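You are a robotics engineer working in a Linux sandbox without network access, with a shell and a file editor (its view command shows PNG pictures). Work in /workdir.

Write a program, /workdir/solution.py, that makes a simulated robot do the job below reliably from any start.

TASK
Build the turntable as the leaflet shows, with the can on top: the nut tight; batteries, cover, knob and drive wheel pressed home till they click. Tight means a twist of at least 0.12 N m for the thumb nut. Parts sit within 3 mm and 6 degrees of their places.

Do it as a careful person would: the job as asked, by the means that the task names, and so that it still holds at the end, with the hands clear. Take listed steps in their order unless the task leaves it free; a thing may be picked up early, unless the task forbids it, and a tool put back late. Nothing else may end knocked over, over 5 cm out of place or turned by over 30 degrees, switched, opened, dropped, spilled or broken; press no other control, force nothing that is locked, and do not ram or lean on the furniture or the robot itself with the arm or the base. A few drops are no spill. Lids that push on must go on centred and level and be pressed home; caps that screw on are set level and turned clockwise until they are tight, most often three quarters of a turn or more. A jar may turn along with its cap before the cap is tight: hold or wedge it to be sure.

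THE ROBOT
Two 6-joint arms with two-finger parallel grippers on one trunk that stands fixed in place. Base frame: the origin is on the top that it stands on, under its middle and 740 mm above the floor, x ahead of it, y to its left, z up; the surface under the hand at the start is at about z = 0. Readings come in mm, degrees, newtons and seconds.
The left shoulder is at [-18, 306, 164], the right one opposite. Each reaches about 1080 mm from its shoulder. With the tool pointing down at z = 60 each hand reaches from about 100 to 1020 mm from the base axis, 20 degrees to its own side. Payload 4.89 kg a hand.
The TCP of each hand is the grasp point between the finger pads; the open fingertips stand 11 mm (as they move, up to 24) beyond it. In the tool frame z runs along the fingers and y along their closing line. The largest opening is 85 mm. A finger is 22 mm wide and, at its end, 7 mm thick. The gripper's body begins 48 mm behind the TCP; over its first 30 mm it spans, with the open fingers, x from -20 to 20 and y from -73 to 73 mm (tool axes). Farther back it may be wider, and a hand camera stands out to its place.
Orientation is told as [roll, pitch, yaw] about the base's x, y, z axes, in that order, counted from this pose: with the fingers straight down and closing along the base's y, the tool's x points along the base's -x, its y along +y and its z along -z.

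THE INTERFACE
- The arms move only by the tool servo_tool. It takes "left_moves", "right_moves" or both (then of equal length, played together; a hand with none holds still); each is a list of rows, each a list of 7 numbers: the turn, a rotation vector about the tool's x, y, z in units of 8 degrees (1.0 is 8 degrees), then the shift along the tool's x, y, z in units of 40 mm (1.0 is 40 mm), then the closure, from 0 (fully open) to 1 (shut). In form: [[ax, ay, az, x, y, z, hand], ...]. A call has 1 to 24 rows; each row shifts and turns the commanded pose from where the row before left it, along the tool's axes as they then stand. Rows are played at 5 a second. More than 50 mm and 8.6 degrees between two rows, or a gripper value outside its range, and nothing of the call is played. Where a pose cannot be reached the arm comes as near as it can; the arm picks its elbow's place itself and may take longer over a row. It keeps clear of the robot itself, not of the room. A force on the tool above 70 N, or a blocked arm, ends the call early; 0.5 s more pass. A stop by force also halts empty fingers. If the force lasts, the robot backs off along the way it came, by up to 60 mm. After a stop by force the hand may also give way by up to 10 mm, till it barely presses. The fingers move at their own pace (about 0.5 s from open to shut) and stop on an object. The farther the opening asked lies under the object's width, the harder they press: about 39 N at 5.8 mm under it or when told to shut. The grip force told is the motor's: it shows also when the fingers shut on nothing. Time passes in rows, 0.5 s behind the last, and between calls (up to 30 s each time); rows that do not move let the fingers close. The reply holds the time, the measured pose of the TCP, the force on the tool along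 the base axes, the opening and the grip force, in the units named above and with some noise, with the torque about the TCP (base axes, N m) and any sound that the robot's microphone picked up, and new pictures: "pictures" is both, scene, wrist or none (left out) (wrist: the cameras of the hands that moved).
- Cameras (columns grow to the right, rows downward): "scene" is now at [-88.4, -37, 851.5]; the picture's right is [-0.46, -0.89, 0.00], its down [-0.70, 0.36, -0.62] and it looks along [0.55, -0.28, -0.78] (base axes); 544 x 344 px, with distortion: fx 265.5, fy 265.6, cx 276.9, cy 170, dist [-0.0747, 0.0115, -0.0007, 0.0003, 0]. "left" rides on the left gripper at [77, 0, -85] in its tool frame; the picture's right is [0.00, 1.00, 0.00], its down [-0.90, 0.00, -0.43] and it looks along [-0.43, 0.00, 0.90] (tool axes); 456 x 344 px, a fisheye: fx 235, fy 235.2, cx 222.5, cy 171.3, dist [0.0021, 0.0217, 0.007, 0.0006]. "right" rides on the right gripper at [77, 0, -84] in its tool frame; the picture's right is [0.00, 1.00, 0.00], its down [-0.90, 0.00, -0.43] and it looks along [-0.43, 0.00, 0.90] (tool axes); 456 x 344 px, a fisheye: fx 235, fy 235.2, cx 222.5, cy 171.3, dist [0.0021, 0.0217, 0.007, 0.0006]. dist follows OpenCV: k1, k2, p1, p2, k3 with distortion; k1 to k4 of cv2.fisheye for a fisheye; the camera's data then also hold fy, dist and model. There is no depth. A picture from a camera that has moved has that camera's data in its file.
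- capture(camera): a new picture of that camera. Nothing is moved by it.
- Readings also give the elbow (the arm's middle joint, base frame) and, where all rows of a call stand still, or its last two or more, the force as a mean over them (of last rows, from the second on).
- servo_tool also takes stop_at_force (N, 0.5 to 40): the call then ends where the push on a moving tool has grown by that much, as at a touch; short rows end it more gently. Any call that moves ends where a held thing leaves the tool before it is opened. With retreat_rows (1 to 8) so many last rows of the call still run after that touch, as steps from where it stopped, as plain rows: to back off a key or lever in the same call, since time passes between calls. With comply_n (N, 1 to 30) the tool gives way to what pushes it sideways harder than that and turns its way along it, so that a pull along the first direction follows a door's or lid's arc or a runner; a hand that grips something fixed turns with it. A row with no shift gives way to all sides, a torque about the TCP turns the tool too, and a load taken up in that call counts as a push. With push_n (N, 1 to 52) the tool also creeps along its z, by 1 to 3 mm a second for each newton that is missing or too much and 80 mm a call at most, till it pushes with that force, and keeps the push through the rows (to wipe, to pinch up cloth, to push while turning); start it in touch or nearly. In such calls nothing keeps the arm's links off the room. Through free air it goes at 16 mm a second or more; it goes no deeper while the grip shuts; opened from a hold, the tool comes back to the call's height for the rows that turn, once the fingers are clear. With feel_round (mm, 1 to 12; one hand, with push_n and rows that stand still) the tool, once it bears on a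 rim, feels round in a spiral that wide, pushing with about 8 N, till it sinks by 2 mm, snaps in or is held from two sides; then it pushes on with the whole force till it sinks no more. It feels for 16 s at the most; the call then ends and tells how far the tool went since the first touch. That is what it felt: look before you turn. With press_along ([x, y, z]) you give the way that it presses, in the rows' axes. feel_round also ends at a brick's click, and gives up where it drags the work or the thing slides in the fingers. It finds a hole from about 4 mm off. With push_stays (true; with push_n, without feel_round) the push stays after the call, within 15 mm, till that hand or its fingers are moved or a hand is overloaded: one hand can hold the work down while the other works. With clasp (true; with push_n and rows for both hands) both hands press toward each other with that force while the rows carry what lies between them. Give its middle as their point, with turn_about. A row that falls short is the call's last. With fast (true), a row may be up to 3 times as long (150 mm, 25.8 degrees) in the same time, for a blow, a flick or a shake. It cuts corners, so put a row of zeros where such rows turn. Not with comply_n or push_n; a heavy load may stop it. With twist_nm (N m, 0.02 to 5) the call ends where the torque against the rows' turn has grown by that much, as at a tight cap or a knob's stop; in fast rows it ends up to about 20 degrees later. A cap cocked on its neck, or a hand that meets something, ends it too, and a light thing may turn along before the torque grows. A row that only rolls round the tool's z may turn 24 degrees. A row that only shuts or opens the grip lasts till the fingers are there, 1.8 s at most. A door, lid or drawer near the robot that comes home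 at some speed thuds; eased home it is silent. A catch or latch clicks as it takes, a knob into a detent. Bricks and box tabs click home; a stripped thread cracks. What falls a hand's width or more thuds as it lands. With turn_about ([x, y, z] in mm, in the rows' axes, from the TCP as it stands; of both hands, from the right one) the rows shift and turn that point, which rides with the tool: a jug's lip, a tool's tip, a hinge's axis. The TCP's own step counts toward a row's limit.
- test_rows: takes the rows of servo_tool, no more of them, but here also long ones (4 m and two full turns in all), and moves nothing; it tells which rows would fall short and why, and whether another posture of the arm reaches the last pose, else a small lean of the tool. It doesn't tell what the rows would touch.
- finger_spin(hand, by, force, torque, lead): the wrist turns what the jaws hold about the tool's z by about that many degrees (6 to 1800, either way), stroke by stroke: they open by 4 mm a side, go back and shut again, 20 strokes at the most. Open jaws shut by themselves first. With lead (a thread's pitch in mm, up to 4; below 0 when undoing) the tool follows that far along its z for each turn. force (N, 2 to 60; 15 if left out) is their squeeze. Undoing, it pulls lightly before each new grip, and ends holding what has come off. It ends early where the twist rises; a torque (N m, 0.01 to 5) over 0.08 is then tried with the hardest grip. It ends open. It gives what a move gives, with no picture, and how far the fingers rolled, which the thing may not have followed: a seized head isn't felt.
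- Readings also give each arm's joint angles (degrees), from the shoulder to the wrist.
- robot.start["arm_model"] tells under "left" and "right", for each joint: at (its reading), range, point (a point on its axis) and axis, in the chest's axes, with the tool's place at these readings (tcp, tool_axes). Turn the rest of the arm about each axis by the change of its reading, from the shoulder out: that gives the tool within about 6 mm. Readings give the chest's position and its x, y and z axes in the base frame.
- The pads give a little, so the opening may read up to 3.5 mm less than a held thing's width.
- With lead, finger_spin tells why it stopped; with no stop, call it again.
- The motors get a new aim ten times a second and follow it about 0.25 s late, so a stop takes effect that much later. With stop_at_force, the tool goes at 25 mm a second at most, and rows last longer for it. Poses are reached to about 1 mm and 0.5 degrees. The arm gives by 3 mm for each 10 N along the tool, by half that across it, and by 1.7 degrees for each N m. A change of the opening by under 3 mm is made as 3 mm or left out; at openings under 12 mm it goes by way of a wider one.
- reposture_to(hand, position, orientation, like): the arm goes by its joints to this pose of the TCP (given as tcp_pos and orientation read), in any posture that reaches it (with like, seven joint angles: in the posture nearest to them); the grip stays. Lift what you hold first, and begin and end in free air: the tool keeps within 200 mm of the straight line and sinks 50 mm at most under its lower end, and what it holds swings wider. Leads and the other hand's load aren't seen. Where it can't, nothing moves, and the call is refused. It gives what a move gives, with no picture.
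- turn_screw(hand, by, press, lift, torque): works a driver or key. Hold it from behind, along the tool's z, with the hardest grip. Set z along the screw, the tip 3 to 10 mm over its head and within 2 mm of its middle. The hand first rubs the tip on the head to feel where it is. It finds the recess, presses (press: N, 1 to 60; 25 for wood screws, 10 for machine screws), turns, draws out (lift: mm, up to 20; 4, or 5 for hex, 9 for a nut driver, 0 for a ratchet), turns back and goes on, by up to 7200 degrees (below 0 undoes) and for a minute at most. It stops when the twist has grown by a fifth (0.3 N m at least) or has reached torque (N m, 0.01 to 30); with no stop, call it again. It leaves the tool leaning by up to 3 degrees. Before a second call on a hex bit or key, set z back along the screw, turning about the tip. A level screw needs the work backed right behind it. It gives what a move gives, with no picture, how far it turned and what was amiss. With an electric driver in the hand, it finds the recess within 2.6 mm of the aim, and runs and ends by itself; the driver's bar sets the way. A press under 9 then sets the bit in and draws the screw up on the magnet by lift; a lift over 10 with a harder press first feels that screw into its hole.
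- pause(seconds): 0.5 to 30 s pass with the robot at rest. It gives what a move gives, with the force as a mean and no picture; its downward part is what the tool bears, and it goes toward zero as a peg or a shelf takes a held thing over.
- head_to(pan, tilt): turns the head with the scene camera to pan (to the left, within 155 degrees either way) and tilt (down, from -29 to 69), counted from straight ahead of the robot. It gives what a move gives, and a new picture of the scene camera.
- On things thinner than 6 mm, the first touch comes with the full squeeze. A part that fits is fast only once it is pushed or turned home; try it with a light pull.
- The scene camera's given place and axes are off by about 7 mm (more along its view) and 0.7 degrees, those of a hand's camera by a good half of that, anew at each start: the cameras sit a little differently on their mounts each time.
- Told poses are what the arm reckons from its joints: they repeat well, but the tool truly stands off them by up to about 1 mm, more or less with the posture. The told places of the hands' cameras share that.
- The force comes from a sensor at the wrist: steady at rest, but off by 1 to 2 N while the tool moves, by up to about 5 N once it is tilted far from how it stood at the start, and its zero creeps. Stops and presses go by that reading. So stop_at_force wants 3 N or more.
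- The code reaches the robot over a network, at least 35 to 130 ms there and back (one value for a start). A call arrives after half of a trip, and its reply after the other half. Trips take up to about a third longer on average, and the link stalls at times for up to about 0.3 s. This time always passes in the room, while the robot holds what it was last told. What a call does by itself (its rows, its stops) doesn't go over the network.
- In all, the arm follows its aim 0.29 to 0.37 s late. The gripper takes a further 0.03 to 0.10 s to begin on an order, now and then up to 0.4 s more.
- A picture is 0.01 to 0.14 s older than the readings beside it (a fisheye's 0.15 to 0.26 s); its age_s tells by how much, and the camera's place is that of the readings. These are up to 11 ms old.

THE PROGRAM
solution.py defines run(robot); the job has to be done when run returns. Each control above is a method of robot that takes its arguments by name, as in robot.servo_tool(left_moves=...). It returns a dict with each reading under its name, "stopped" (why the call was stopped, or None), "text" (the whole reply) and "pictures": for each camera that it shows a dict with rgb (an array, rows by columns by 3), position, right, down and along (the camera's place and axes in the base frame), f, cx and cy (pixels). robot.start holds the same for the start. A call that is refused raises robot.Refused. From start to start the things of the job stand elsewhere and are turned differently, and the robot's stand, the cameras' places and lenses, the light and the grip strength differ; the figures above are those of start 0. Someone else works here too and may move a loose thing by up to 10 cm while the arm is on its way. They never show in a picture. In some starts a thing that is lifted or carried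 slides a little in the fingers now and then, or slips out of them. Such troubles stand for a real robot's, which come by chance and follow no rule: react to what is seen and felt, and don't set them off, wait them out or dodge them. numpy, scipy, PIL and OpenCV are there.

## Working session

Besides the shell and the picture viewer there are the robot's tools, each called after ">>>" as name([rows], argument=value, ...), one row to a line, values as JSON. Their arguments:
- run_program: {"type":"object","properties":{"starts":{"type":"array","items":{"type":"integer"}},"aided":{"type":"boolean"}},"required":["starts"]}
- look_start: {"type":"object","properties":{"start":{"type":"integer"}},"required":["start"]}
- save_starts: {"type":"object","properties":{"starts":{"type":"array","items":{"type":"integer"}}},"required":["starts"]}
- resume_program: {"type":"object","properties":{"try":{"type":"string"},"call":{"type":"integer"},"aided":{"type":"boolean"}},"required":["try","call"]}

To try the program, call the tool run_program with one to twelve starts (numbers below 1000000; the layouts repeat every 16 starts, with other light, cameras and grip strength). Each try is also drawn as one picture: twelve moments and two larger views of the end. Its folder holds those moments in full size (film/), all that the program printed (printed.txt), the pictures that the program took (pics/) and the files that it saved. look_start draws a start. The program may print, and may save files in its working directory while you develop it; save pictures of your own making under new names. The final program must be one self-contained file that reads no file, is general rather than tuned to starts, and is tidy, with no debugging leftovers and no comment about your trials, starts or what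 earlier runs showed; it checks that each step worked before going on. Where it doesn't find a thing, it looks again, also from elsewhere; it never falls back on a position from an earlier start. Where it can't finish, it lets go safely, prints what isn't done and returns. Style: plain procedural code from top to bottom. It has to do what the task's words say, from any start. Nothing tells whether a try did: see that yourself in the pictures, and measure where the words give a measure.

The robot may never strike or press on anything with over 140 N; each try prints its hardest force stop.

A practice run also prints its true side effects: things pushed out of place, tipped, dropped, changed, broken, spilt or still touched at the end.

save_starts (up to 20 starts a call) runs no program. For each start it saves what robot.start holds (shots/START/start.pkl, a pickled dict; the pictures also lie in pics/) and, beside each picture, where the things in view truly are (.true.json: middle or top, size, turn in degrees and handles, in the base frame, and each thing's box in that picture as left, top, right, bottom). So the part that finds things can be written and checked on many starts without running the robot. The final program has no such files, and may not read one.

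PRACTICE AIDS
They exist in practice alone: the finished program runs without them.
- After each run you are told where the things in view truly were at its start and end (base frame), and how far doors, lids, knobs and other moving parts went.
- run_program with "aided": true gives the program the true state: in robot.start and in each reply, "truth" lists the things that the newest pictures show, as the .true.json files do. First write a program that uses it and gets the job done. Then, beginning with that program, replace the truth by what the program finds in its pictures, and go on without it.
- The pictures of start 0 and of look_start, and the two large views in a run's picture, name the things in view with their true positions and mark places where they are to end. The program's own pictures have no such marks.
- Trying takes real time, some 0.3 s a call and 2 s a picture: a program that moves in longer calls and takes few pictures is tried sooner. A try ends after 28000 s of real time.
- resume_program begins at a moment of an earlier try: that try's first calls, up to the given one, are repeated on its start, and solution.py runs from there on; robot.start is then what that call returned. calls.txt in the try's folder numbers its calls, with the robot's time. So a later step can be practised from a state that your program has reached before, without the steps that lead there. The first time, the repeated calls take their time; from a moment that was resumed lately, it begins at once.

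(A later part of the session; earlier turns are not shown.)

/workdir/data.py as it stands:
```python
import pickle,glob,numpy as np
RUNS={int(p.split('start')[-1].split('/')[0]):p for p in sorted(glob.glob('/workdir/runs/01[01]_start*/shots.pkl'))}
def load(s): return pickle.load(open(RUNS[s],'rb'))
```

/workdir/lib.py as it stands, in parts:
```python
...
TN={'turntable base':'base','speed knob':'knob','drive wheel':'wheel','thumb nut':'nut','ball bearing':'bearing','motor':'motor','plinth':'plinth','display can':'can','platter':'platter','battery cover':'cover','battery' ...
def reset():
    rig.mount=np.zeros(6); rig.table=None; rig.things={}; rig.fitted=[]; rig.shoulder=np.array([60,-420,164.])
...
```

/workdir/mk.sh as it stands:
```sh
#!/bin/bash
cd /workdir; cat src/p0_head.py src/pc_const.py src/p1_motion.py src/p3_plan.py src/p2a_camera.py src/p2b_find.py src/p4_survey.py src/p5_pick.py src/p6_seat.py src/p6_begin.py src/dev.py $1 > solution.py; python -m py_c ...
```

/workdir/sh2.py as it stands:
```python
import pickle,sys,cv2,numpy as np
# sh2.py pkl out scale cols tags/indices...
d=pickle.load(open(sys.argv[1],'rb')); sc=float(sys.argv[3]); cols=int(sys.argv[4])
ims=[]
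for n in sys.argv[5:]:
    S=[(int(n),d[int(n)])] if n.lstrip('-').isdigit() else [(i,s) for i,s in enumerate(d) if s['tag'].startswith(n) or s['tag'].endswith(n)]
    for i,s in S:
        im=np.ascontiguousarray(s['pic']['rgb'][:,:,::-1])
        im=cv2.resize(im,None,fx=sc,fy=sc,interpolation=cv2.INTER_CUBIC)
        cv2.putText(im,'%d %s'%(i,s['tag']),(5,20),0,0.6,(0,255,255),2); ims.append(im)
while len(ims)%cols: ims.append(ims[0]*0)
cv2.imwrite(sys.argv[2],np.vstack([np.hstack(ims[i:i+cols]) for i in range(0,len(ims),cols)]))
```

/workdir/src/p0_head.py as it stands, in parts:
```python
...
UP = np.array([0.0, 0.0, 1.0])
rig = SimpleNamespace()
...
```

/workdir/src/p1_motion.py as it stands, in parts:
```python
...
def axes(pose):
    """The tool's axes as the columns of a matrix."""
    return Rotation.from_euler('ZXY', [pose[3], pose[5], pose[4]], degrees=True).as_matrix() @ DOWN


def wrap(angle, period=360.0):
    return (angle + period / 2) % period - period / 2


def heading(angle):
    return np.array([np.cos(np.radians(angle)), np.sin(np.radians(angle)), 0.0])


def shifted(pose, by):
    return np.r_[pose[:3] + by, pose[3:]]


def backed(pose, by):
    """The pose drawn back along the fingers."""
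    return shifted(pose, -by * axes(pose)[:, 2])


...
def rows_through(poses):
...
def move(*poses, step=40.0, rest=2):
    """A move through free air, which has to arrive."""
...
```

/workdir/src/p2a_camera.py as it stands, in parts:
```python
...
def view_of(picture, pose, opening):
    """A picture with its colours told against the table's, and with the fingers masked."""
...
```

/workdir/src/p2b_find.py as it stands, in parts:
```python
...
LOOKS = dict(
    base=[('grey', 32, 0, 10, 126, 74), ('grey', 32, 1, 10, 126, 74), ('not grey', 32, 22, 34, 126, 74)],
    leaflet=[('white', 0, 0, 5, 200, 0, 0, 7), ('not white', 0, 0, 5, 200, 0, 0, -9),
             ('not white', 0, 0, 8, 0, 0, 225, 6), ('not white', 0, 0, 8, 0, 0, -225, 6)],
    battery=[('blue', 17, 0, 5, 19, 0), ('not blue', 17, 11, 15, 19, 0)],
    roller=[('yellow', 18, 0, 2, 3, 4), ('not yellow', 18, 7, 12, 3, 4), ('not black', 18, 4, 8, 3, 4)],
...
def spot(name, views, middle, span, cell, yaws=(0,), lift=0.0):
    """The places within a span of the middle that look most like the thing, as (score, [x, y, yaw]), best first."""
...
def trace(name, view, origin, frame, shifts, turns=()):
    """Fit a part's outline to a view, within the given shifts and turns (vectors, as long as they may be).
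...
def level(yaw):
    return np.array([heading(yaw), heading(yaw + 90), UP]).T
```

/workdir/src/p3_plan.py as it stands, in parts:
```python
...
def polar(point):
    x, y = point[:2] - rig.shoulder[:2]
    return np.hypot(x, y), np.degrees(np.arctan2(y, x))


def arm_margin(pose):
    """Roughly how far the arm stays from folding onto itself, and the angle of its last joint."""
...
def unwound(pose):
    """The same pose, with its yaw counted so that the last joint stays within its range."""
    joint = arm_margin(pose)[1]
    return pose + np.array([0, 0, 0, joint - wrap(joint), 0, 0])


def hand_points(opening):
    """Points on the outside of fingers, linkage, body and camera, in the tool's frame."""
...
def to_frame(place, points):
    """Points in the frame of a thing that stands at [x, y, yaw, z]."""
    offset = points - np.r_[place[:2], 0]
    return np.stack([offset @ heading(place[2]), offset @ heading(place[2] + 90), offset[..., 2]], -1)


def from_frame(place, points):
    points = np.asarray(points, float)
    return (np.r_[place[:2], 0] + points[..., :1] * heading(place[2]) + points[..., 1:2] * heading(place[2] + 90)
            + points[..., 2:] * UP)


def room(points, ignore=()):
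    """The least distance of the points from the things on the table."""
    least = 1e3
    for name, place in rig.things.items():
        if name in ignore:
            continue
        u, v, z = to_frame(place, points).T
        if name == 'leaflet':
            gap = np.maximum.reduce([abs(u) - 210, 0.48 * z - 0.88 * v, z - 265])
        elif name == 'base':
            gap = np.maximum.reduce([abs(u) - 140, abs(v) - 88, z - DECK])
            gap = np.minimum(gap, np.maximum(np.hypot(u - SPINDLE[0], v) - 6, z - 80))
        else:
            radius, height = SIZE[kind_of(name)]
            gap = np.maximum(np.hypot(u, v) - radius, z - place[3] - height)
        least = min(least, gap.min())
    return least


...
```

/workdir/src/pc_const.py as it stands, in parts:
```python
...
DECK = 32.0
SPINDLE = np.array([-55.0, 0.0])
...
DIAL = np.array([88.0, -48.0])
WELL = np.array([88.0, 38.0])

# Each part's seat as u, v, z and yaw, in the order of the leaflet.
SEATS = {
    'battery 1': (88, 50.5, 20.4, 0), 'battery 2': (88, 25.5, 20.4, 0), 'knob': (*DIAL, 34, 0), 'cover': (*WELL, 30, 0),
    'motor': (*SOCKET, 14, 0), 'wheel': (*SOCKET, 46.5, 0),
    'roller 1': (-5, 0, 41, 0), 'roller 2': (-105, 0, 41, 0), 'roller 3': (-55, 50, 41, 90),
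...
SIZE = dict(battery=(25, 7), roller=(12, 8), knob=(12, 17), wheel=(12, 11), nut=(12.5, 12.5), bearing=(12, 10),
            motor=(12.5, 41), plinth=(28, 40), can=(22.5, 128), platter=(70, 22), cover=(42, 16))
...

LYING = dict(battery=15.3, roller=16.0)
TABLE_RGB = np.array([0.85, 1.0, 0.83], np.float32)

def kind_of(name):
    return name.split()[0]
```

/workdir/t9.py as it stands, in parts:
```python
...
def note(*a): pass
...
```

```bash
cd /workdir; grep -v -E "sight|in hand|slide" runs/018*/log.txt | cut -c1-900
```

```text
[11] calibrate 0.01
[17] calibrate 0.89
[19] grip battery 1 14.1 22.7 [ 0.1  0.3  0.3 -0.  -0.1 -0.1] [ 0.2 -0.2  0. ]
[21] base 0.99 [ 3.4  4.1 -0.5]
[21] touched battery 1 [ 0.4 -0.4  7. ] [-1.1 -0.7 -0.2]
[21]   sink battery 1 [ 0.4 -0.4  7. ] [-1.1 -0.7 -0.2]
[21]   sink battery 1 [ 0.4 -0.4  7. ] [-0.7 -0.7  0.3]
[21]   sink battery 1 [ 0.4 -0.5  7. ] [-1.5  0.1  3.1]
[21]   sink battery 1 [ 0.4 -0.5  7. ] [-2.2  0.3  6.1]
[21] SOUND {'heard': 'snap'}
[21] pressed battery 1 0.1 12.0 True
[24] grip battery 2 14.1 21.1 [ 0.4  0.2 -0.  -0.3  0.1 -0. ] [0.7 0.  0.1]
[26] base 1.0 [ 0.2 -1.3  1.3]
[26] STOPPED stopped in row 8 (right hand): the force on the tool passed its limit at 70 N (the readings are from after the stop); the commanded pose is now the measured one
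[26] touched battery 2 [-0.3  0.1  8.6] [ 0.4  0.1 -0.9]
[26]   sink battery 2 [-0.3  0.1  8.6] [ 0.4  0.1 -0.9]
[26]   sink battery 2 [-0.3  0.   8.5] [0.3 1.2 2.5]
[26]   sink battery 2 [-0.3  0.   8.5] [0.  1.7 5.2]
[26] SOUND {'heard': 'snap'}
[26] pressed battery 2 0.0 11.0 True
[29] grip knob 23.7 18.6 [-0.3 -0.3 -0.  -0.1 -0.1 -0.2] [ 0.6 -0.2  0.6]
[31] base 1.0 [ 0.9 -0.2  0.4]
[31] touched knob [ 0.7 -0.3  7.8] [ 0.3  0.1 -0.4]
[31]   sink knob [ 0.7 -0.3  7.8] [ 0.3  0.1 -0.4]
[31]   sink knob [ 0.4 -0.4  6.6] [-0.2 -0.2 -0.1]
[31]   sink knob [ 0.4 -0.1  5.8] [-0.1  0.   0.1]
[31]   sink knob [ 0.3 -0.2  4.7] [0.  0.  0.4]
[31]   sink knob [ 0.3 -0.2  3.7] [0.  0.1 0.3]
[31]   sink knob [ 0.3 -0.2  3.7] [ 0.  -0.1  0.4]
[31]   sink knob [ 0.5 -0.4  1.9] [ 0.4 -0.4  0.4]
[31]   sink knob [ 0.6 -0.4  1.7] [ 0.2 -0.8  2.9]
[31]   sink knob [ 0.7 -0.3  1.7] [ 0.5 -0.2  3.6]
[31]   sink knob [ 0.9 -0.2  1.7] [0.3 0.4 6. ]
[31] SOUND {'heard': 'snap'}
[31] pressed knob 0.3 14.9 True
[34] grip cover 12.0 21.7 [ 0.2 -0.5  0.1  0.1 -0.1 -0.1] [ 0.1 -0.2  0.5]
[36] base 1.0 [ 1.3 -2.4 -0.8]
[36] touched cover [ 0.1 -0.1  1. ] [1.  0.6 1.1]
[36]   sink cover [ 0.1 -0.1  1. ] [1.  0.6 1.1]
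[36]   sink cover [0.3 0.1 1. ] [0.6 0.6 2.8]
[36]   sink cover [0.3 0.2 0.9] [0.1 1.5 5.9]
[36] SOUND {'heard': 'snap'}
[36] pressed cover 0.3 21.0 True
[39] grip motor 24.9 18.6 [ 0.8 -0.4 -0.3 -0.1 -0.1  0. ] [ 0.  -0.3  0.7]
[41] base 1.0 [-5.2 -0.6  1.2]
[41] touched motor [ 0.1  0.3 16.8] [ 0.2  0.9 -0.9]
[41]   sink motor [ 0.1  0.3 16.8] [ 0.2  0.9 -0.9]
[41]   sink motor [ 0.2  0.3 16.5] [0.2 0.8 1.1]
[41]   sink motor [ 0.2  0.4 16. ] [0.4 0.5 1.9]
[41]   sink motor [ 0.   0.2 14.5] [0.4 1.4 2.5]
[41]   sink motor [-0.   0.3 14. ] [0.1 0.8 2.6]
[41]   sink motor [ 0.   0.5 12.4] [-0.2  0.8  2.8]
[41]   sink motor [-0.2  0.3 12. ] [-0.1  0.9  2.9]
[41]   sink motor [-0.3  0.7 10.4] [-0.1  0.4  2.4]
[41]   sink motor [-0.3  0.7  9.9] [0.  0.6 2.6]
[41]   sink motor [-0.3  0.5  8.5] [0.2 0.6 3.1]
[41]   sink motor [-0.3  0.5  8.1] [0.  0.6 3.2]
[41]   sink motor [-0.2  0.1  6.5] [ 1.2 -0.3  2.9]
[41]   sink motor [-0.2  0.2  5.7] [1.2 0.  3.2]
[41]   sink motor [-0.3  0.4  4.4] [0.7 0.  2.9]
[41]   sink motor [-0.3  0.4  3.9] [0.5 0.  2.8]
[41]   sink motor [-0.8  0.7  2.3] [-0.7 -2.   3. ]
[41]   sink motor [-0.4  0.5  1.7] [-0.4 -1.2  3. ]
[41]   sink motor [-0.3  0.5  1. ] [-0.5 -0.3  3.2]
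[41]   sink motor [-0.2  0.4  0.1] [-0.7  0.1  5.3]
[41] pressed motor -0.2 12.5 False
[44] grip wheel 23.7 19.0 [ 0.  -0.1  0.2 -0.1  0.  -0.1] [ 0.4 -0.3  0.6]
[46] base 1.0 [ 0.9 -0.5 -0.2]
[46] touched wheel [-0.1  0.3  6.8] [ 0.  -0.5 -0.4]
[46]   sink wheel [-0.1  0.3  6.8] [ 0.  -0.5 -0.4]
[46]   sink wheel [-0.1  0.5  5.8] [ 0.2 -0.2 -0.3]
[46]   sink wheel [-0.   0.4  5.6] [ 0.6 -0.1 -0.2]
[46]   sink wheel [0.  0.4 4.6] [ 0.6  0.  -0.6]
[46]   sink wheel [-0.1  0.3  2.7] [ 0.   0.1 -0.4]
[46]   sink wheel [0.2 0.5 2. ] [-0.4  0.2  0.1]
[46]   sink wheel [0.2 0.6 1.9] [-0.4  0.   2.3]
[46]   sink wheel [0.4 0.9 1.8] [-0.4  0.6  4.9]
[46]   sink wheel [0.3 0.6 1.8] [0.3 0.1 4.7]
[46]   sink wheel [0.5 0.7 1.6] [-0.2  0.4 10.1]
[46] SOUND {'heard': 'snap'}
[46] pressed wheel 0.0 16.7 True
[49] grip roller 1 15.9 18.9 [ 0.2  0.4  0.2  0.  -0.2 -0.1] [ 0.3 -0.7  1.1]
[51] base 1.0 [ 0.  0. -1.]
[51] touched roller 1 [ 1.   0.6 11.2] [ 0.3 -0.3  0.5]
[51]   sink roller 1 [ 1.   0.6 11.2] [ 0.3 -0.3  0.5]
[51]   sink roller 1 [ 0.9  0.6 11.2] [-0.4  0.6  3.1]
[51]   sink roller 1 [ 1.   0.6 11.2] [-1.4  1.2  6.1]
[51] touched roller 1 [-0.2  0.9 10.8] [ 0.3  0.1 -0.7]
[51]   sink roller 1 [-0.2  0.9 10.8] [ 0.3  0.1 -0.7]
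[51]   sink roller 1 [-0.2  0.8  9.7] [ 0.5  0.2 -0.1]
[51]   sink roller 1 [-0.3  0.6  8.5] [0.5 0.  0.1]
[51]   sink roller 1 [-0.4  0.7  7.5] [ 0.1 -0.4 -0.1]
[51]   sink roller 1 [-0.1  0.5  6.4] [ 0.   0.  -0.1]
[51]   sink roller 1 [-0.3  0.6  5.3] [ 0.4 -0.3 -0.2]
[51]   sink roller 1 [-0.2  0.5  4.5] [ 0.8 -0.1 -0.2]
[51]   sink roller 1 [-0.3  0.7  3.2] [ 0.2 -0.2 -0.6]
[51]   sink roller 1 [-0.3  0.5  2.2] [ 0.3  0.  -0.4]
[51]   sink roller 1 [-0.3  0.6  2.2] [ 0.4  0.2 -0.4]
[51]   sink roller 1 [-0.3  0.6  0.2] [-2.1  0.7  0.6]
[51]   sink roller 1 [-0.3  0.5 -0.2] [-0.7  0.2  1.9]
[51]   sink roller 1 [-0.3  0.5 -0.2] [-0.3  0.5  3.1]
[51]   sink roller 1 [-0.3  0.5 -0.2] [-1.4  1.3  6. ]
[54] grip roller 2 15.9 18.1 [-0.2  0.3 -0.6  0.1 -0.1  0. ] [1.  0.  0.7]
[56] base 1.0 [-0.  -0.  -0.7]
[56] touched roller 2 [0.1 0.1 1.9] [ 0.1 -0.2  0.3]
[56]   sink roller 2 [0.1 0.1 1.9] [ 0.1 -0.2  0.3]
[56]   sink roller 2 [0.1 0.1 1.9] [-0.8  0.   3.2]
[56]   sink roller 2 [0.1 0.1 1.9] [-1.6  0.9  6.3]
[59] grip roller 3 15.9 19.1 [ 0.4 -0.1 -0.6 -0.1 -0.   0.1] [ 0.7 -0.1  0.8]
[61] base 1.0 [6.3 5.4 1.5]
[61] touched roller 3 [ 0.1 -0.  -0.2] [ 0.6 -0.5  0.5]
[61]   sink roller 3 [ 0.1 -0.  -0.2] [ 0.6 -0.5  0.5]
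[61]   sink roller 3 [ 0.1 -0.  -0.2] [0. 0. 3.]
[61]   sink roller 3 [ 0.2 -0.  -0.2] [-1.   0.8  6.6]
[64] grip roller 4 15.9 19.1 [-0.  -0.3  0.3  0.3 -0.1  0. ] [ 0.7 -0.8  1. ]
[66] base 1.0 [ 0.7 -4.4  0. ]
[66] touched roller 4 [ 0.2 -0.2 13. ] [ 0.4  0.  -0.6]
[66]   sink roller 4 [ 0.2 -0.2 13. ] [ 0.4  0.  -0.6]
[66]   sink roller 4 [ 0.2 -0.4 12. ] [-0.6  0.1 -0.5]
[66]   sink roller 4 [ 0.2 -0.5 12. ] [-2.7 -1.7  1.9]
[66]   sink roller 4 [-0.1 -0.4  9.8] [-0.6 -0.1 -0.5]
[66]   sink roller 4 [ 0.3 -0.4  8.8] [-0.5  0.3 -0.1]
[66]   sink roller 4 [ 0.  -0.3  7.8] [-0.4  0.4  0. ]
[66]   sink roller 4 [ 0.  -0.3  6.6] [-0.4  0.6 -0.4]
[66]   sink roller 4 [ 0.1 -0.6  5.5] [-0.4  0.1 -0.5]
[66]   sink roller 4 [ 0.2 -0.4  4.8] [-0.2 -0.2 -0.2]
[66]   sink roller 4 [ 0.  -0.3  3.5] [ 0.2  0.  -0.3]
[66]   sink roller 4 [-0.2 -0.4  2.6] [-0.1  0.1 -0.3]
[66]   sink roller 4 [-0.  -0.4  1.7] [-0.5  0.1  0.8]
[66]   sink roller 4 [-0.  -0.4  1.7] [-1.1  0.6  3.1]
[66]   sink roller 4 [-0.  -0.4  1.7] [-1.7  1.7  6. ]
[69] grip bearing 23.7 19.1 [ 0.1 -0.1 -0.1  0.   0.  -0.3] [ 0.6 -0.7  0.7]
[71] base 1.0 [-7.1 -0.1 -0.6]
[71] touched bearing [ 0.4 -0.2 31.9] [ 0.7 -0.6  0.7]
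[71]   sink bearing [ 0.4 -0.2 31.9] [ 0.7 -0.6  0.7]
[71]   sink bearing [ 0.4 -0.2 31.9] [-0.2  0.3  3.7]
[71]   sink bearing [ 0.4 -0.2 31.9] [-0.9  1.2  6.5]
[71] pressed bearing 0.1 50.0 False
[74] grip platter 35.7 25.1 [ 0.   0.2 -0.3  0.1  0.1  0.1] [ 0.6 -0.6  1.2]
[76] base 1.0 [ 0.5 -1.7 -0.3]
[76] touched platter [-0.2 -0.3 20.8] [ 0.1 -0.4 -0.7]
[76]   sink platter [-0.2 -0.3 20.8] [ 0.1 -0.4 -0.7]
[76]   sink platter [-0.3 -0.2 20.4] [ 0.3  0.  -0.1]
[76]   sink platter [-0.3 -0.4 19.1] [ 0.4 -0.2 -0.3]
[76]   sink platter [-0.4 -0.2 17.4] [ 0.2 -0.4 -0.4]
[76]   sink platter [-0.3 -0.2 17.1] [2.1 1.9 0.5]
[76]   sink platter [-0.1 -0.3 15.7] [ 0.6 -0.2  0.2]
[76]   sink platter [-0.1 -0.4 14.7] [ 0.1 -0.5  0.2]
[76]   sink platter [ 0.1  0.3 13.8] [ 0.3 -0.8 -0.1]
[76]   sink platter [-0.2  0.1 12.8] [ 0.4 -0.8  0. ]
[76]   sink platter [-0.3  0.  12.3] [ 0.3 -0.4 -0.3]
[76]   sink platter [-0.2  0.4 11. ] [-2.2  1.7  0.5]
[76]   sink platter [-0.3 -0.1 10.2] [-0.2  0.2  0. ]
[76]   sink platter [-0.   0.2  8.4] [-0.2 -0.3 -0.4]
[76]   sink platter [-0.   0.2  7.9] [-0.3  0.  -0.3]
[76]   sink platter [ 0.  -0.   6.5] [ 0.  -0.1 -0.3]
[76]   sink platter [ 0.  -0.1  6. ] [ 0.   0.  -0.1]
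[76]   sink platter [-0.3  0.   5.1] [ 0.2 -0.3 -0.1]
[76]   sink platter [-0.3 -0.1  3.4] [ 0.  -0.3  0. ]
[76]   sink platter [-0.3 -0.2  3. ] [ 0.3 -0.5  0.2]
[76]   sink platter [-0.1 -0.   1.6] [ 0.  -0.2  0.1]
[76]   sink platter [-0.1 -0.   1.1] [ 0.3 -0.3 -0.1]
[76]   sink platter [ 0.1  0.2 -0.1] [0.1 4.  1.5]
[76]   sink platter [ 0.   0.3 -0.1] [ 0.5 -0.2  1.7]
[76]   sink platter [ 0.   0.3 -0.1] [-0.5  0.4  4.6]
[76]   sink platter [ 0.   0.3 -0.2] [-1.   1.1  7.5]
[79] grip nut 24.9 22.0 [ 0.1  0.1 -0.4  0.   0.2  0. ] [1.3 0.1 1. ]
[81] base 1.0 [-2.   0.1 -0.1]
[81] touched nut [-0.1  0.5  6.9] [-1.  -0.3  0.6]
[81]   sink nut [-0.1  0.5  6.9] [-1.  -0.3  0.6]
[81]   sink nut [-0.1  0.6  6.9] [-1.7  0.2  3.1]
[81]   sink nut [-0.1  0.6  6.9] [-2.4  0.8  6.1]
[81] ['time: 672.5', 'stops so far: 1, the hardest at 70 N', 'fingers rolled: 1050.0', 'strokes: 7'] [ 310.6 -478.7   76. ]
[81] ['time: 732.9', 'stops so far: 1, the hardest at 70 N', 'fingers rolled: 900.0', 'strokes: 6'] [ 309.8 -478.3   72.7]
[81] STOPPED the twist at the wrist rose to the torque asked for
[81] ['time: 766.7', 'stops so far: 1, the hardest at 70 N', 'fingers rolled: 202.0', 'strokes: 4', 'stopped: the twist at the wrist rose to the torque asked for'] [ 309.7 -478.2   72. ]
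[84] grip plinth 55.5 19.0 [-0.5  0.4  0.  -0.1 -0.2  0.1] [ 1.1 -0.2  1.3]
[86] base 1.0 [-7.3  8.8  4.5]
[86] touched plinth [ 0.1  0.8 -0.2] [0.1 0.3 1.9]
[86]   sink plinth [ 0.1  0.8 -0.2] [0.1 0.3 1.9]
[86]   sink plinth [ 0.1  0.8 -0.3] [-0.2  0.7  3.4]
[86]   sink plinth [ 0.1  0.7 -0.3] [-0.9  1.5  6.2]
[89] grip can 44.4 18.9 [ 0.1  0.4  0.4 -0.1 -0.1 -0.2] [1.3 0.2 0.5]
[91] base 1.0 [-2.1  0.2 -0.2]
[91] touched can [ 0.6  0.4 -1. ] [-0.1  0.6  1.2]
[91]   sink can [ 0.6  0.4 -1. ] [-0.1  0.6  1.2]
[91]   sink can [ 0.6  0.2 -1.1] [-0.2  0.9  3.2]
[91]   sink can [ 0.8  0.3 -1.2] [-0.3  1.5  6. ]
```

View /workdir/runs/018_start3/film.png

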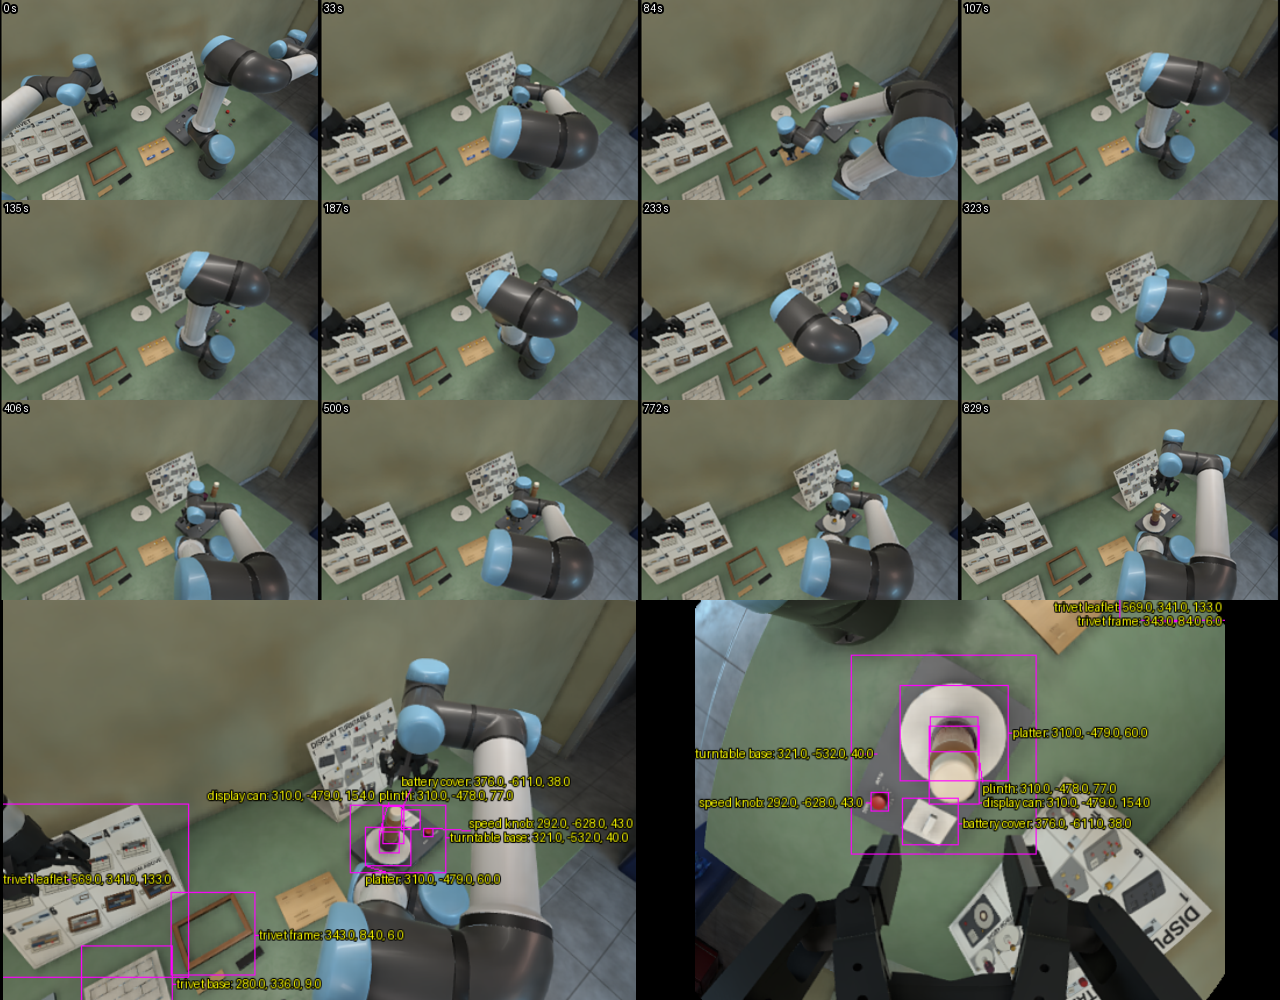

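```bash
cd /workdir && ls shots | tr '\n' ' '; cat > t10.py <<'E'
from lib import *
import json
reset()
def minr(z,yawrel=None):
    for r in range(150,400,2):
        ok=[arm_margin(unwound(np.array([60+r,-420,z,y,0,0.])))[0] for y in range(0,360,30)]
        if (max(ok) if yawrel is None else min(ok))>3: return r
for z in (30,60,97,130,180): print(z,minr(z),minr(z,1))
for s in range(16):
    T={}
    for f in glob.glob(f'shots/{s}/**/*.true.json',recursive=True):
        d=json.load(open(f))
        for t in (d if isinstance(d,list) else d.get('things',[])):
            if t['name'] in TN: T.setdefault(TN[t['name']],{})[tuple(t['centre'][:2])]=t.get('yaw')
    st=pickle.load(open(f'shots/{s}/start.pkl','rb'))
    sh=np.array(st['arm_model']['right']['point'][0])+st['chest position']
    out=[]
    if 'base' in T:
        (c,y),=list(T['base'].items())[:1]
        sp=from_frame([*c,y],[-55,0,0]); out.append('base %s %d spindle r %d'%(c,y,np.hypot(*(sp-sh)[:2])))
    for k,v in T.items():
        if k not in('base','leaflet','tray'): out.append('%s %d'%(k,min(np.hypot(*(np.array(c)-sh[:2])) for c in v)))
    print(s,sh[:2].round(),'; '.join(out))
E
python t10.py
```

```text
0 1 10 11 12 13 14 15 2 3 4 5 6 7 8 9 30 254 254
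60 222 230
97 194 226
130 186 212
180 162 162
0 [  60. -420.] base (306.0, -493.0) -97 spindle r 253; motor 163; roller 230; bearing 299; platter 384; plinth 465; can 582; battery 195; cover 532; knob 367; wheel 416; nut 320
1 [  60. -420.] base (312.0, -486.0) -85 spindle r 247; motor 370; roller 207; bearing 277; platter 479; plinth 453; can 563; battery 179; cover 493; knob 358; wheel 340; nut 341
2 [  60. -420.] base (332.0, -526.0) -86 spindle r 273; motor 212; roller 246; bearing 386; platter 459; plinth 466; can 528; battery 204; cover 510; knob 429; wheel 399; nut 272
3 [  60. -420.] base (340.0, -469.0) -75 spindle r 265; motor 213; roller 302; bearing 313; platter 550; plinth 504; can 545; battery 266; cover 508; knob 411; wheel 360; nut 441
4 [  60. -420.] base (326.0, -529.0) -105 spindle r 285; motor 234; roller 272; bearing 431; platter 431; plinth 441; can 531; battery 211; cover 511; knob 313; wheel 385; nut 342
5 [  60. -420.] base (298.0, -490.0) -101 spindle r 249; motor 226; roller 240; bearing 370; platter 454; plinth 445; can 603; battery 234; cover 500; knob 409; wheel 364; nut 314
6 [  60. -420.] base (283.0, -513.0) -80 spindle r 217; motor 184; roller 262; bearing 288; platter 383; plinth 433; can 545; battery 230; cover 486; knob 216; wheel 343; nut 315
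7 [  60. -420.] base (309.0, -487.0) -105 spindle r 263; motor 337; roller 244; bearing 385; platter 389; plinth 444; can 544; battery 202; cover 520; knob 379; wheel 337; nut 302
8 [  60. -420.] base (364.0, -474.0) -99 spindle r 312; motor 237; roller 244; bearing 257; platter 469; plinth 445; can 590; battery 235; cover 539; knob 437; wheel 377; nut 354
9 [  60. -420.] base (329.0, -482.0) -106 spindle r 284; motor 244; roller 230; bearing 349; platter 417; plinth 443; can 528; battery 212; cover 511; knob 388; wheel 459; nut 318
10 [  60. -420.] base (292.0, -494.0) -79 spindle r 222; motor 243; roller 174; bearing 298; platter 494; plinth 454; can 566; battery 183; cover 507; knob 375; wheel 312; nut 368
11 [  60. -420.] base (325.0, -467.0) -93 spindle r 267; motor 253; roller 296; bearing 292; platter 468; plinth 433; can 532; battery 254; cover 477; knob 324; wheel 420; nut 350
12 [  60. -420.] base (327.0, -493.0) -98 spindle r 275; motor 284; roller 231; bearing 363; platter 400; plinth 460; can 543; battery 216; cover 502; knob 339; wheel 307; nut 372
13 [  60. -420.] base (356.0, -498.0) -97 spindle r 303; motor 256; roller 203; bearing 342; platter 367; plinth 469; can 553; battery 200; cover 504; knob 416; wheel 322; nut 354
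14 [  60. -420.] base (437.0, -453.0) -98 spindle r 385; motor 146; roller 244; bearing 365; platter 486; plinth 442; can 578; battery 179; cover 558; knob 344; wheel 370; nut 289
15 [  60. -420.] base (319.0, -536.0) -110 spindle r 284; motor 287; roller 202; bearing 335; platter 395; plinth 450; can 554; battery 173; cover 513; knob 231; wheel 238; nut 330
```

```bash
cd /workdir && python - <<'E'
import pickle,numpy as np
np.set_printoptions(precision=1,suppress=True)
d=pickle.load(open('runs/018_start3/shots.pkl','rb'))
idx=[i for i in range(len(d)) if d[i]['tag'] and (i+1==len(d) or d[i+1]['tag']!=d[i]['tag'])]
for i in idx: print(i,d[i]['tag'],d[i]['pose'])
open('/tmp/idx','w').write(' '.join(map(str,idx[1:])))
E
python sh2.py runs/018_start3/shots.pkl v/a.png 1 4 $(cat /tmp/idx)
```

```text
21 battery 1 [ 387.7 -609.1   92.7  -79.     0.     0. ]
26 battery 2 [ 363.7 -614.4   92.2  -78.9    0.1    0. ]
31 knob [ 291.9 -628.5  109.1  -64.1    0.     0.1]
36 cover [ 376.2 -611.8  102.1  -79.2    0.1   -0.1]
41 motor [ 378.3 -527.3  123.1  -33.5   -0.1   -0.2]
46 wheel [ 377.  -527.3  115.2  -33.7   -0.2   -0.1]
51 roller 1 [ 321.3 -528.5   97.7  -78.8    0.1    0.1]
56 roller 2 [ 301.9 -430.2   96.7  -78.9    0.    -0.2]
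61 roller 3 [ 360.  -468.9   96.6   11.1   -0.2   -0.4]
66 roller 4 [ 262.2 -490.5   97.4   11.    -0.2    5. ]
71 bearing [ 311.  -478.6  137.5  -48.8    0.    -0.1]
76 platter [ 311.5 -479.4  117.9  -48.9    0.     0. ]
81 nut [ 310.  -478.4  132.7  -54.6    1.4   -0.5]
86 plinth [ 310.  -477.9  144.   -48.2    0.1    0.2]
91 can [ 309.6 -478.7  264.5  -48.6   -0.1   -0.1]
```

View /workdir/v/a.png

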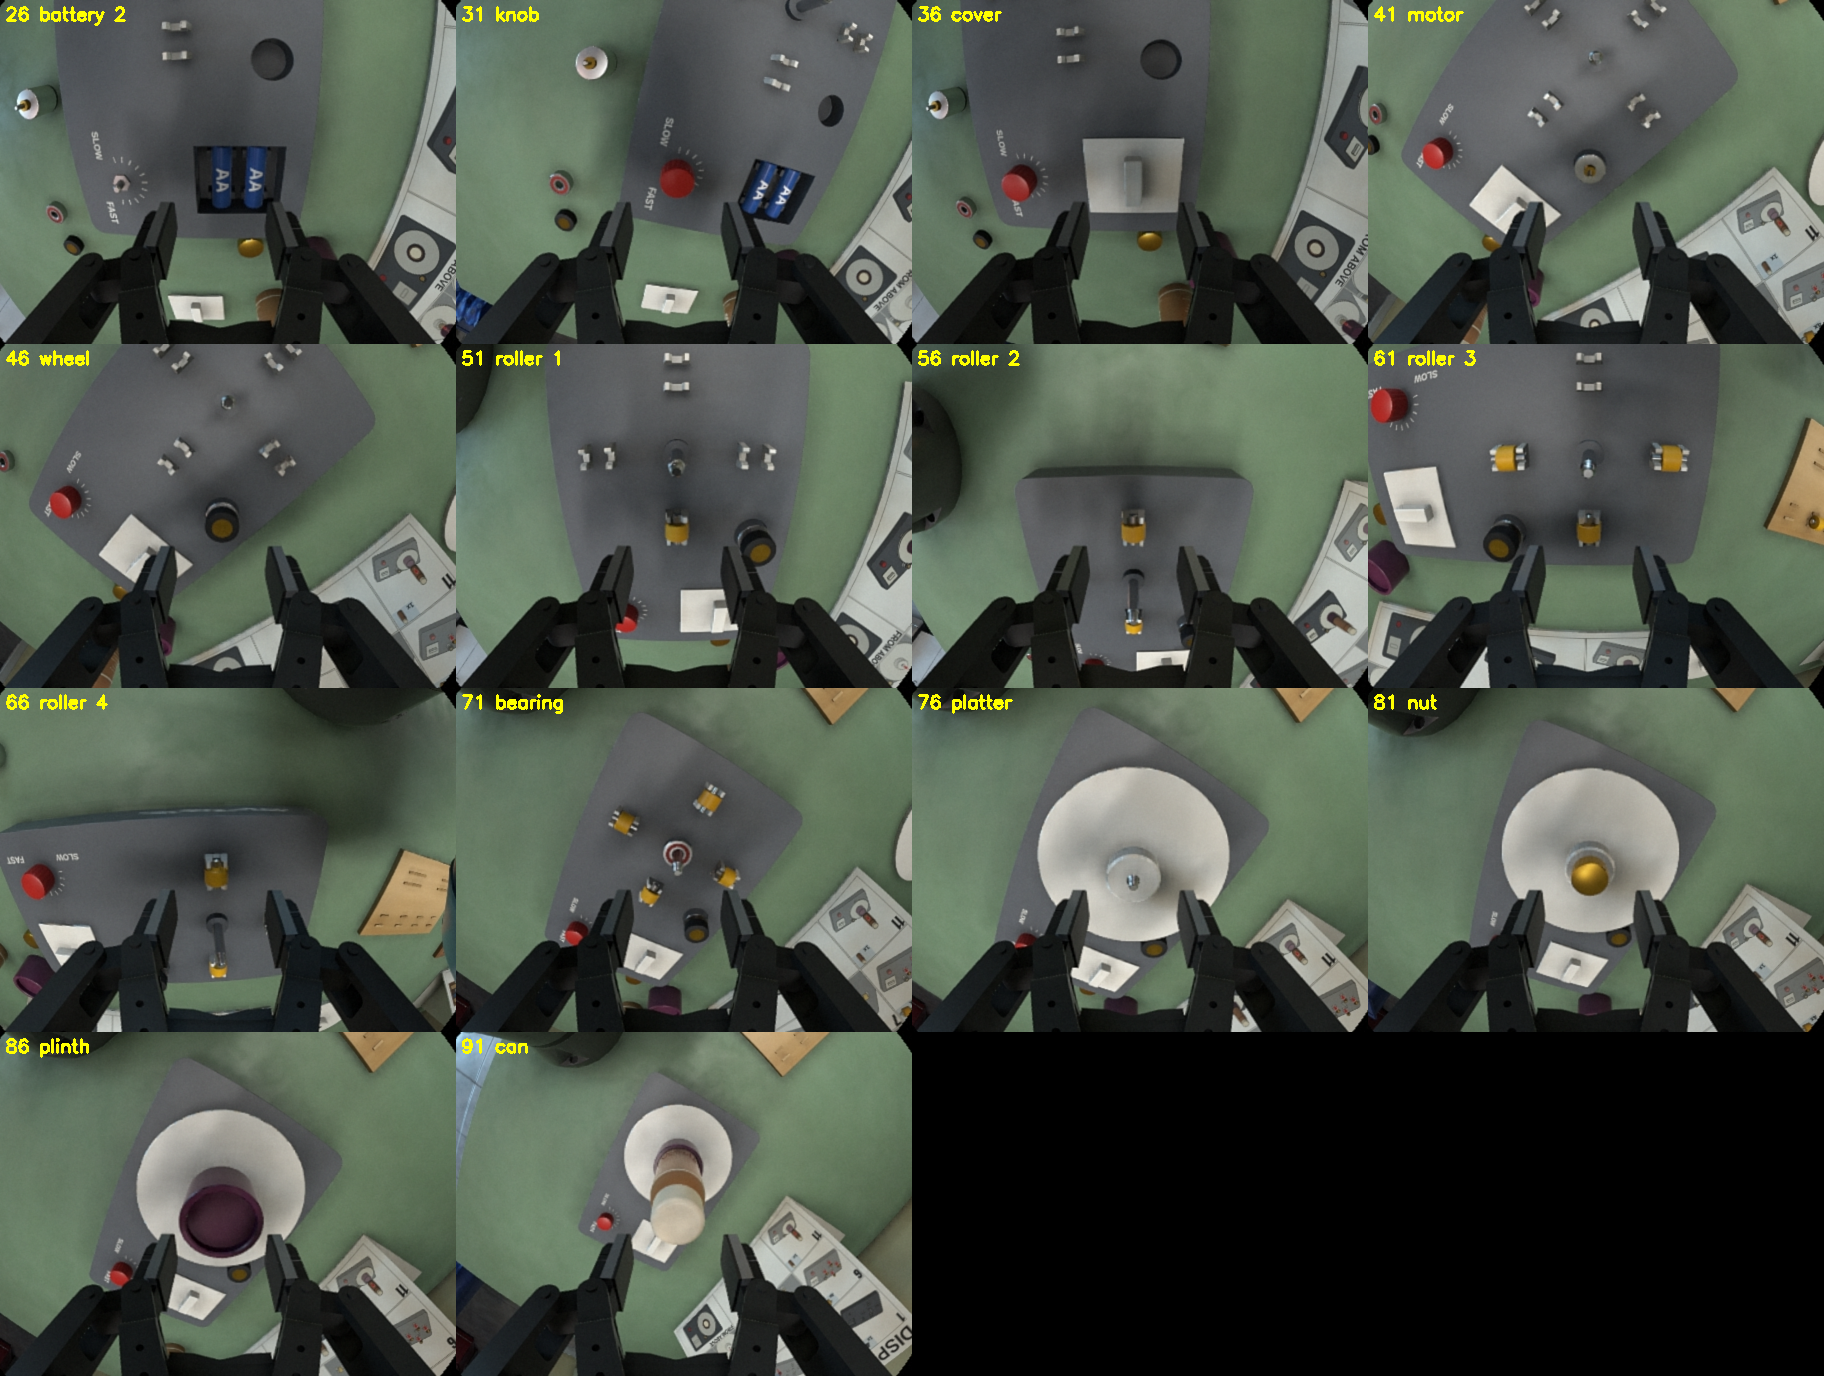

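```bash
cd /workdir && cp -r src src_v1 && python - <<'E'
s=open('src/p3_plan.py').read()
a=s.index("def room(points"); 
s=s[:a]+'''def surroundings(points, reach=0.0, ignore=()):
    """For each thing: how far aside of it the points are, less their reach, and how high it is there."""
    for name, place in rig.things.items():
        u, v, _ = to_frame(place, points).T
        if name in ignore:
            continue
        if name == 'leaflet':
            yield np.maximum(abs(u) - 210, -v - 6) - reach, np.clip(1.85 * (v + 6 + reach), 0, 265)
        elif name == 'base':
            yield np.maximum(abs(u) - 140, abs(v) - 88) - reach, DECK
            for (a, b), radius, height in FITTINGS:
                yield np.hypot(u - a, v - b) - radius - reach, height
        else:
            radius, height = SIZE[kind_of(name)]
            yield np.hypot(u, v) - radius - reach, place[3] + height


def hand_room(poses, opening, ignore=()):
    """The least distance of the hand from the things on the table."""
    points = np.vstack([pose[:3] + hand_points(opening) @ axes(pose).T for pose in poses])
    gaps = [np.maximum(aside, points[:, 2] - top).min() for aside, top in surroundings(points, 0, ignore)]
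    return min(gaps + [points[:, 2].min() + 20])


def headroom(pose):
    """How far the hand could sink, with what it holds, and still pass well over everything."""
    points = pose[:3] + hand_points(rig.opening) @ axes(pose).T
    reach = np.full(len(points), 12.0)
    if rig.held:
        radius = SIZE[kind_of(rig.held.name)][0]
        points = np.vstack([points, pose[:3] + axes(pose) @ rig.held.origin - RADII.get(kind_of(rig.held.name), 0) * UP])
        reach = np.r_[reach, radius + 10]
    ground = np.full(len(points), BOARD)
    for aside, top in surroundings(points, reach):
        ground = np.maximum(ground, (aside < 0) * top)
    return (points[:, 2] - ground).min() - 10


def column(pose, rise, height):
    """The way down to a pose from the given height: along the fingers, the last part straight down."""
    low = shifted(pose, rise * UP)
    return [backed(low, max(0.0, height - low[2]) / -axes(pose)[2, 2]), low, pose]


def swing_between(first, last, bulge=0.0):
    """A way round the arm's foot, bent outward wherever the arm would fold onto itself."""
    (r0, a0), (r1, a1) = polar(first), polar(last)
    count = max((np.linalg.norm(last[:3] - first[:3]) + abs(bulge)) / 14, np.abs(last[3:] - first[3:]).max() / 8)
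    margins = [min(arm_margin(pose)[0], 25) for pose in (first, last)]
    way = [first]
    for share in np.linspace(0, 1, int(count) + 2)[1:-1]:
        pose = first + share * (last - first)
        outward = heading(a0 + share * (a1 - a0))
        pose[:2] = rig.shoulder[:2] + (r0 + share * (r1 - r0) + bulge * np.sin(np.pi * share)) * outward[:2]
        wanted = min(25, margins[0] + 150 * share, margins[1] + 150 * (1 - share))
        for _ in range(60):
            if arm_margin(pose)[0] >= wanted:
                break
            pose = shifted(pose, 4 * outward)
        way.append(pose)
    return np.array(way + [last])


def in_reach(poses):
    """Whether the arm gets to the first pose and on through the others, with a little to spare."""
    way = list(swing_between(column(rig.pose, 0, poses[0][2])[0], poses[0]))
    way = way[::-max(1, len(way) // 8)][::-1] + poses[1:]
    inward = -4 * heading(polar(poses[-1])[1])
    way += [shifted(poses[-1], inward - 3 * UP), shifted(poses[-2], inward)]
    return 'every row is in reach' in rig.robot.test_rows(right_moves=rows_through(way))['text']


def travel(goal):
    """Go to a pose in free air by a level way that is clear of everything."""
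    for height in range(int(max(rig.pose[2], goal[2])), 400, 15):
        way = swing_between(column(rig.pose, 0, height)[0], column(goal, 0, height)[0])
        if all(headroom(pose) > 5 for pose in way):
            break
    move(*way, goal)


def low_way(goal, bulge):
    """A way for the held part that follows the height of what lies beneath it, and the cost of that way."""
    way = swing_between(rig.pose, goal, bulge)
    for pose in way:
        wanted = min(arm_margin(pose)[0], 12)
        pose[2] -= headroom(pose)
        while arm_margin(pose)[0] < wanted and pose[2] < 400:
            pose[2] += 5
    gone = np.r_[0, np.cumsum(np.linalg.norm(np.diff(way[:, :2], axis=0), axis=1) + 1)]
    heights = ndimage.maximum_filter1d(way[:, 2], 3)
    heights[[0, -1]] = np.maximum(heights[[0, -1]], [rig.pose[2], goal[2]])
    way[:, 2] = (heights - abs(gone[:, None] - gone)).max(axis=1)
    cramped = max(0, 2 - min(arm_margin(pose)[0] for pose in way))
    return (way[1:, 2] - rig.held.origin[2]) @ np.diff(gone) + 1e4 * cramped, way


def carry(goal):
    """Bring the held part to a pose, calmly and by the way on which it has least to fall."""
    _, way = min((low_way(goal, bulge) for bulge in (0, 50, -50, 100, -100, 160)), key=lambda option: option[0])
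    note('carry', len(way), way[::max(1, len(way) // 10), 2] - rig.held.origin[2], min(arm_margin(pose)[0] for pose in way))
    move(*way, goal, step=16)
'''
open('src/p3_plan.py','w').write(s)
s=open('src/pc_const.py').read()
s=s.replace('''WELL = np.array([88.0, 38.0])
''','''WELL = np.array([88.0, 38.0])
BOARD = 10.0

# What stands up from the deck, as middle, radius and height.
FITTINGS = [(SPINDLE, 6, 80), (SPINDLE, 64, 45), (DIAL, 6, 44)]
''')
s=s.replace('''LYING = dict(battery=15.3, roller=16.0)
''','''# The parts that lie: the height of their axis on the board, and their radius.
LYING = dict(battery=15.3, roller=16.0)
RADII = dict(battery=7.0, roller=8.0)
''')
open('src/pc_const.py','w').write(s)
E
cat > t11.py <<'E'
from lib import *
reset()
d=pickle.load(open('runs/018_start3/shots.pkl','rb'))
idx=[i for i in range(len(d)) if d[i]['tag'] and (i+1==len(d) or d[i+1]['tag']!=d[i]['tag'])]
view_of(d[0]['pic'],d[0]['pose'],d[0]['opening'])
for i in idx:
    s=d[i]; rig.mount=s['mount']; v=view_of(s['pic'],s['pose'],s['opening']); name=s['tag']; k=kind_of(name); p=s['things'][name]
    pk=spot(k,[v],p,12,1.5,[p[2]],p[3]-LYING.get(k,0))
    sc,o,f=trace(k,v,np.r_[p[:2],p[3]],level(p[2]),[[6,0,0],[0,6,0]],[12*UP] if k in('battery','roller','cover') else [])
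    pat=[]
    for patch in LOOKS[k]:
        LOOKS['x']=[patch]; r=spot('x',[v],p,0,1.5,[p[2]],p[3]-LYING.get(k,0)); pat.append(round(float(r[0][0]),2) if r else 0)
    print(name,[(round(float(a),2),b-p[:3]) for a,b in pk[:1]],round(sc,2),o[:2]-p[:2],round(wrap(np.degrees(np.arctan2(f[1,0],f[0,0]))-p[2]),1),pat)
E
python t11.py
```

```text
battery 1 [(0.72, array([ 0., -3.,  0.]))] 0.55 [ 0.84 -3.06] -0.4 [0.86, 0.82]
battery 2 [(0.72, array([ 0. , -4.5,  0. ]))] 0.56 [ 0.48 -3.36] -1.4 [0.84, 0.83]
knob [(0.94, array([-3. ,  4.5,  0. ]))] 0.69 [ 0.36 -0.6 ] 0.0 [0.97, 0.97]
cover [(0.81, array([-1.5,  0. ,  0. ]))] 0.54 [-0.24  0.  ] 0.0 [0.85, 0.95]
motor [(0.02, array([6. , 1.5, 0. ]))] 0.48 [0.24 0.36] 0.0 [0.97, 0.97, 0]
wheel [(0.37, array([1.5, 0. , 0. ]))] 0.66 [0.   0.18] 0.0 [0.97, 0.97, 0.34]
roller 1 [(0.4, array([-3. , -1.5,  0. ]))] 0.62 [-0.18  0.6 ] -2.3 [0.92, 0.97, 0.32]
roller 2 [(0.49, array([-1.5, -4.5,  0. ]))] 0.62 [-0.12 -0.06] 4.0 [0.92, 0.97, 0.38]
roller 3 [(0.35, array([ 0., -3.,  0.]))] 0.62 [-0.78 -0.24] 1.4 [0.97, 0.97, 0.3]
roller 4 [(0.45, array([1.5, 3. , 0. ]))] 0.66 [-0.6  -0.18] -1.2 [0.97, 0.97, 0.38]
bearing [(0.34, array([ 6. , -7.5,  0. ]))] 0.67 [ 0.42 -0.18] 0.0 [0.02, 0.97, 0.89, 0.97, 0.97]
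platter [(0.8, array([ 3., -3.,  0.]))] 0.44 [-0.18 -0.18] 0.0 [0.96, 0.81]
nut [(0.9, array([-1.5,  1.5,  0. ]))] 0.69 [-1.02  0.6 ] 0.0 [0.97, 0.91, 0.96]
plinth [(0.89, array([-4.5,  3. ,  0. ]))] 0.61 [0.6 0. ] 0.0 [0.92, 0.94]
can [(0.63, array([-1.5,  3. ,  0. ]))] 0.39 [ 0.   -0.18] 0.0 [0.78, 0.88, 0.89]
```

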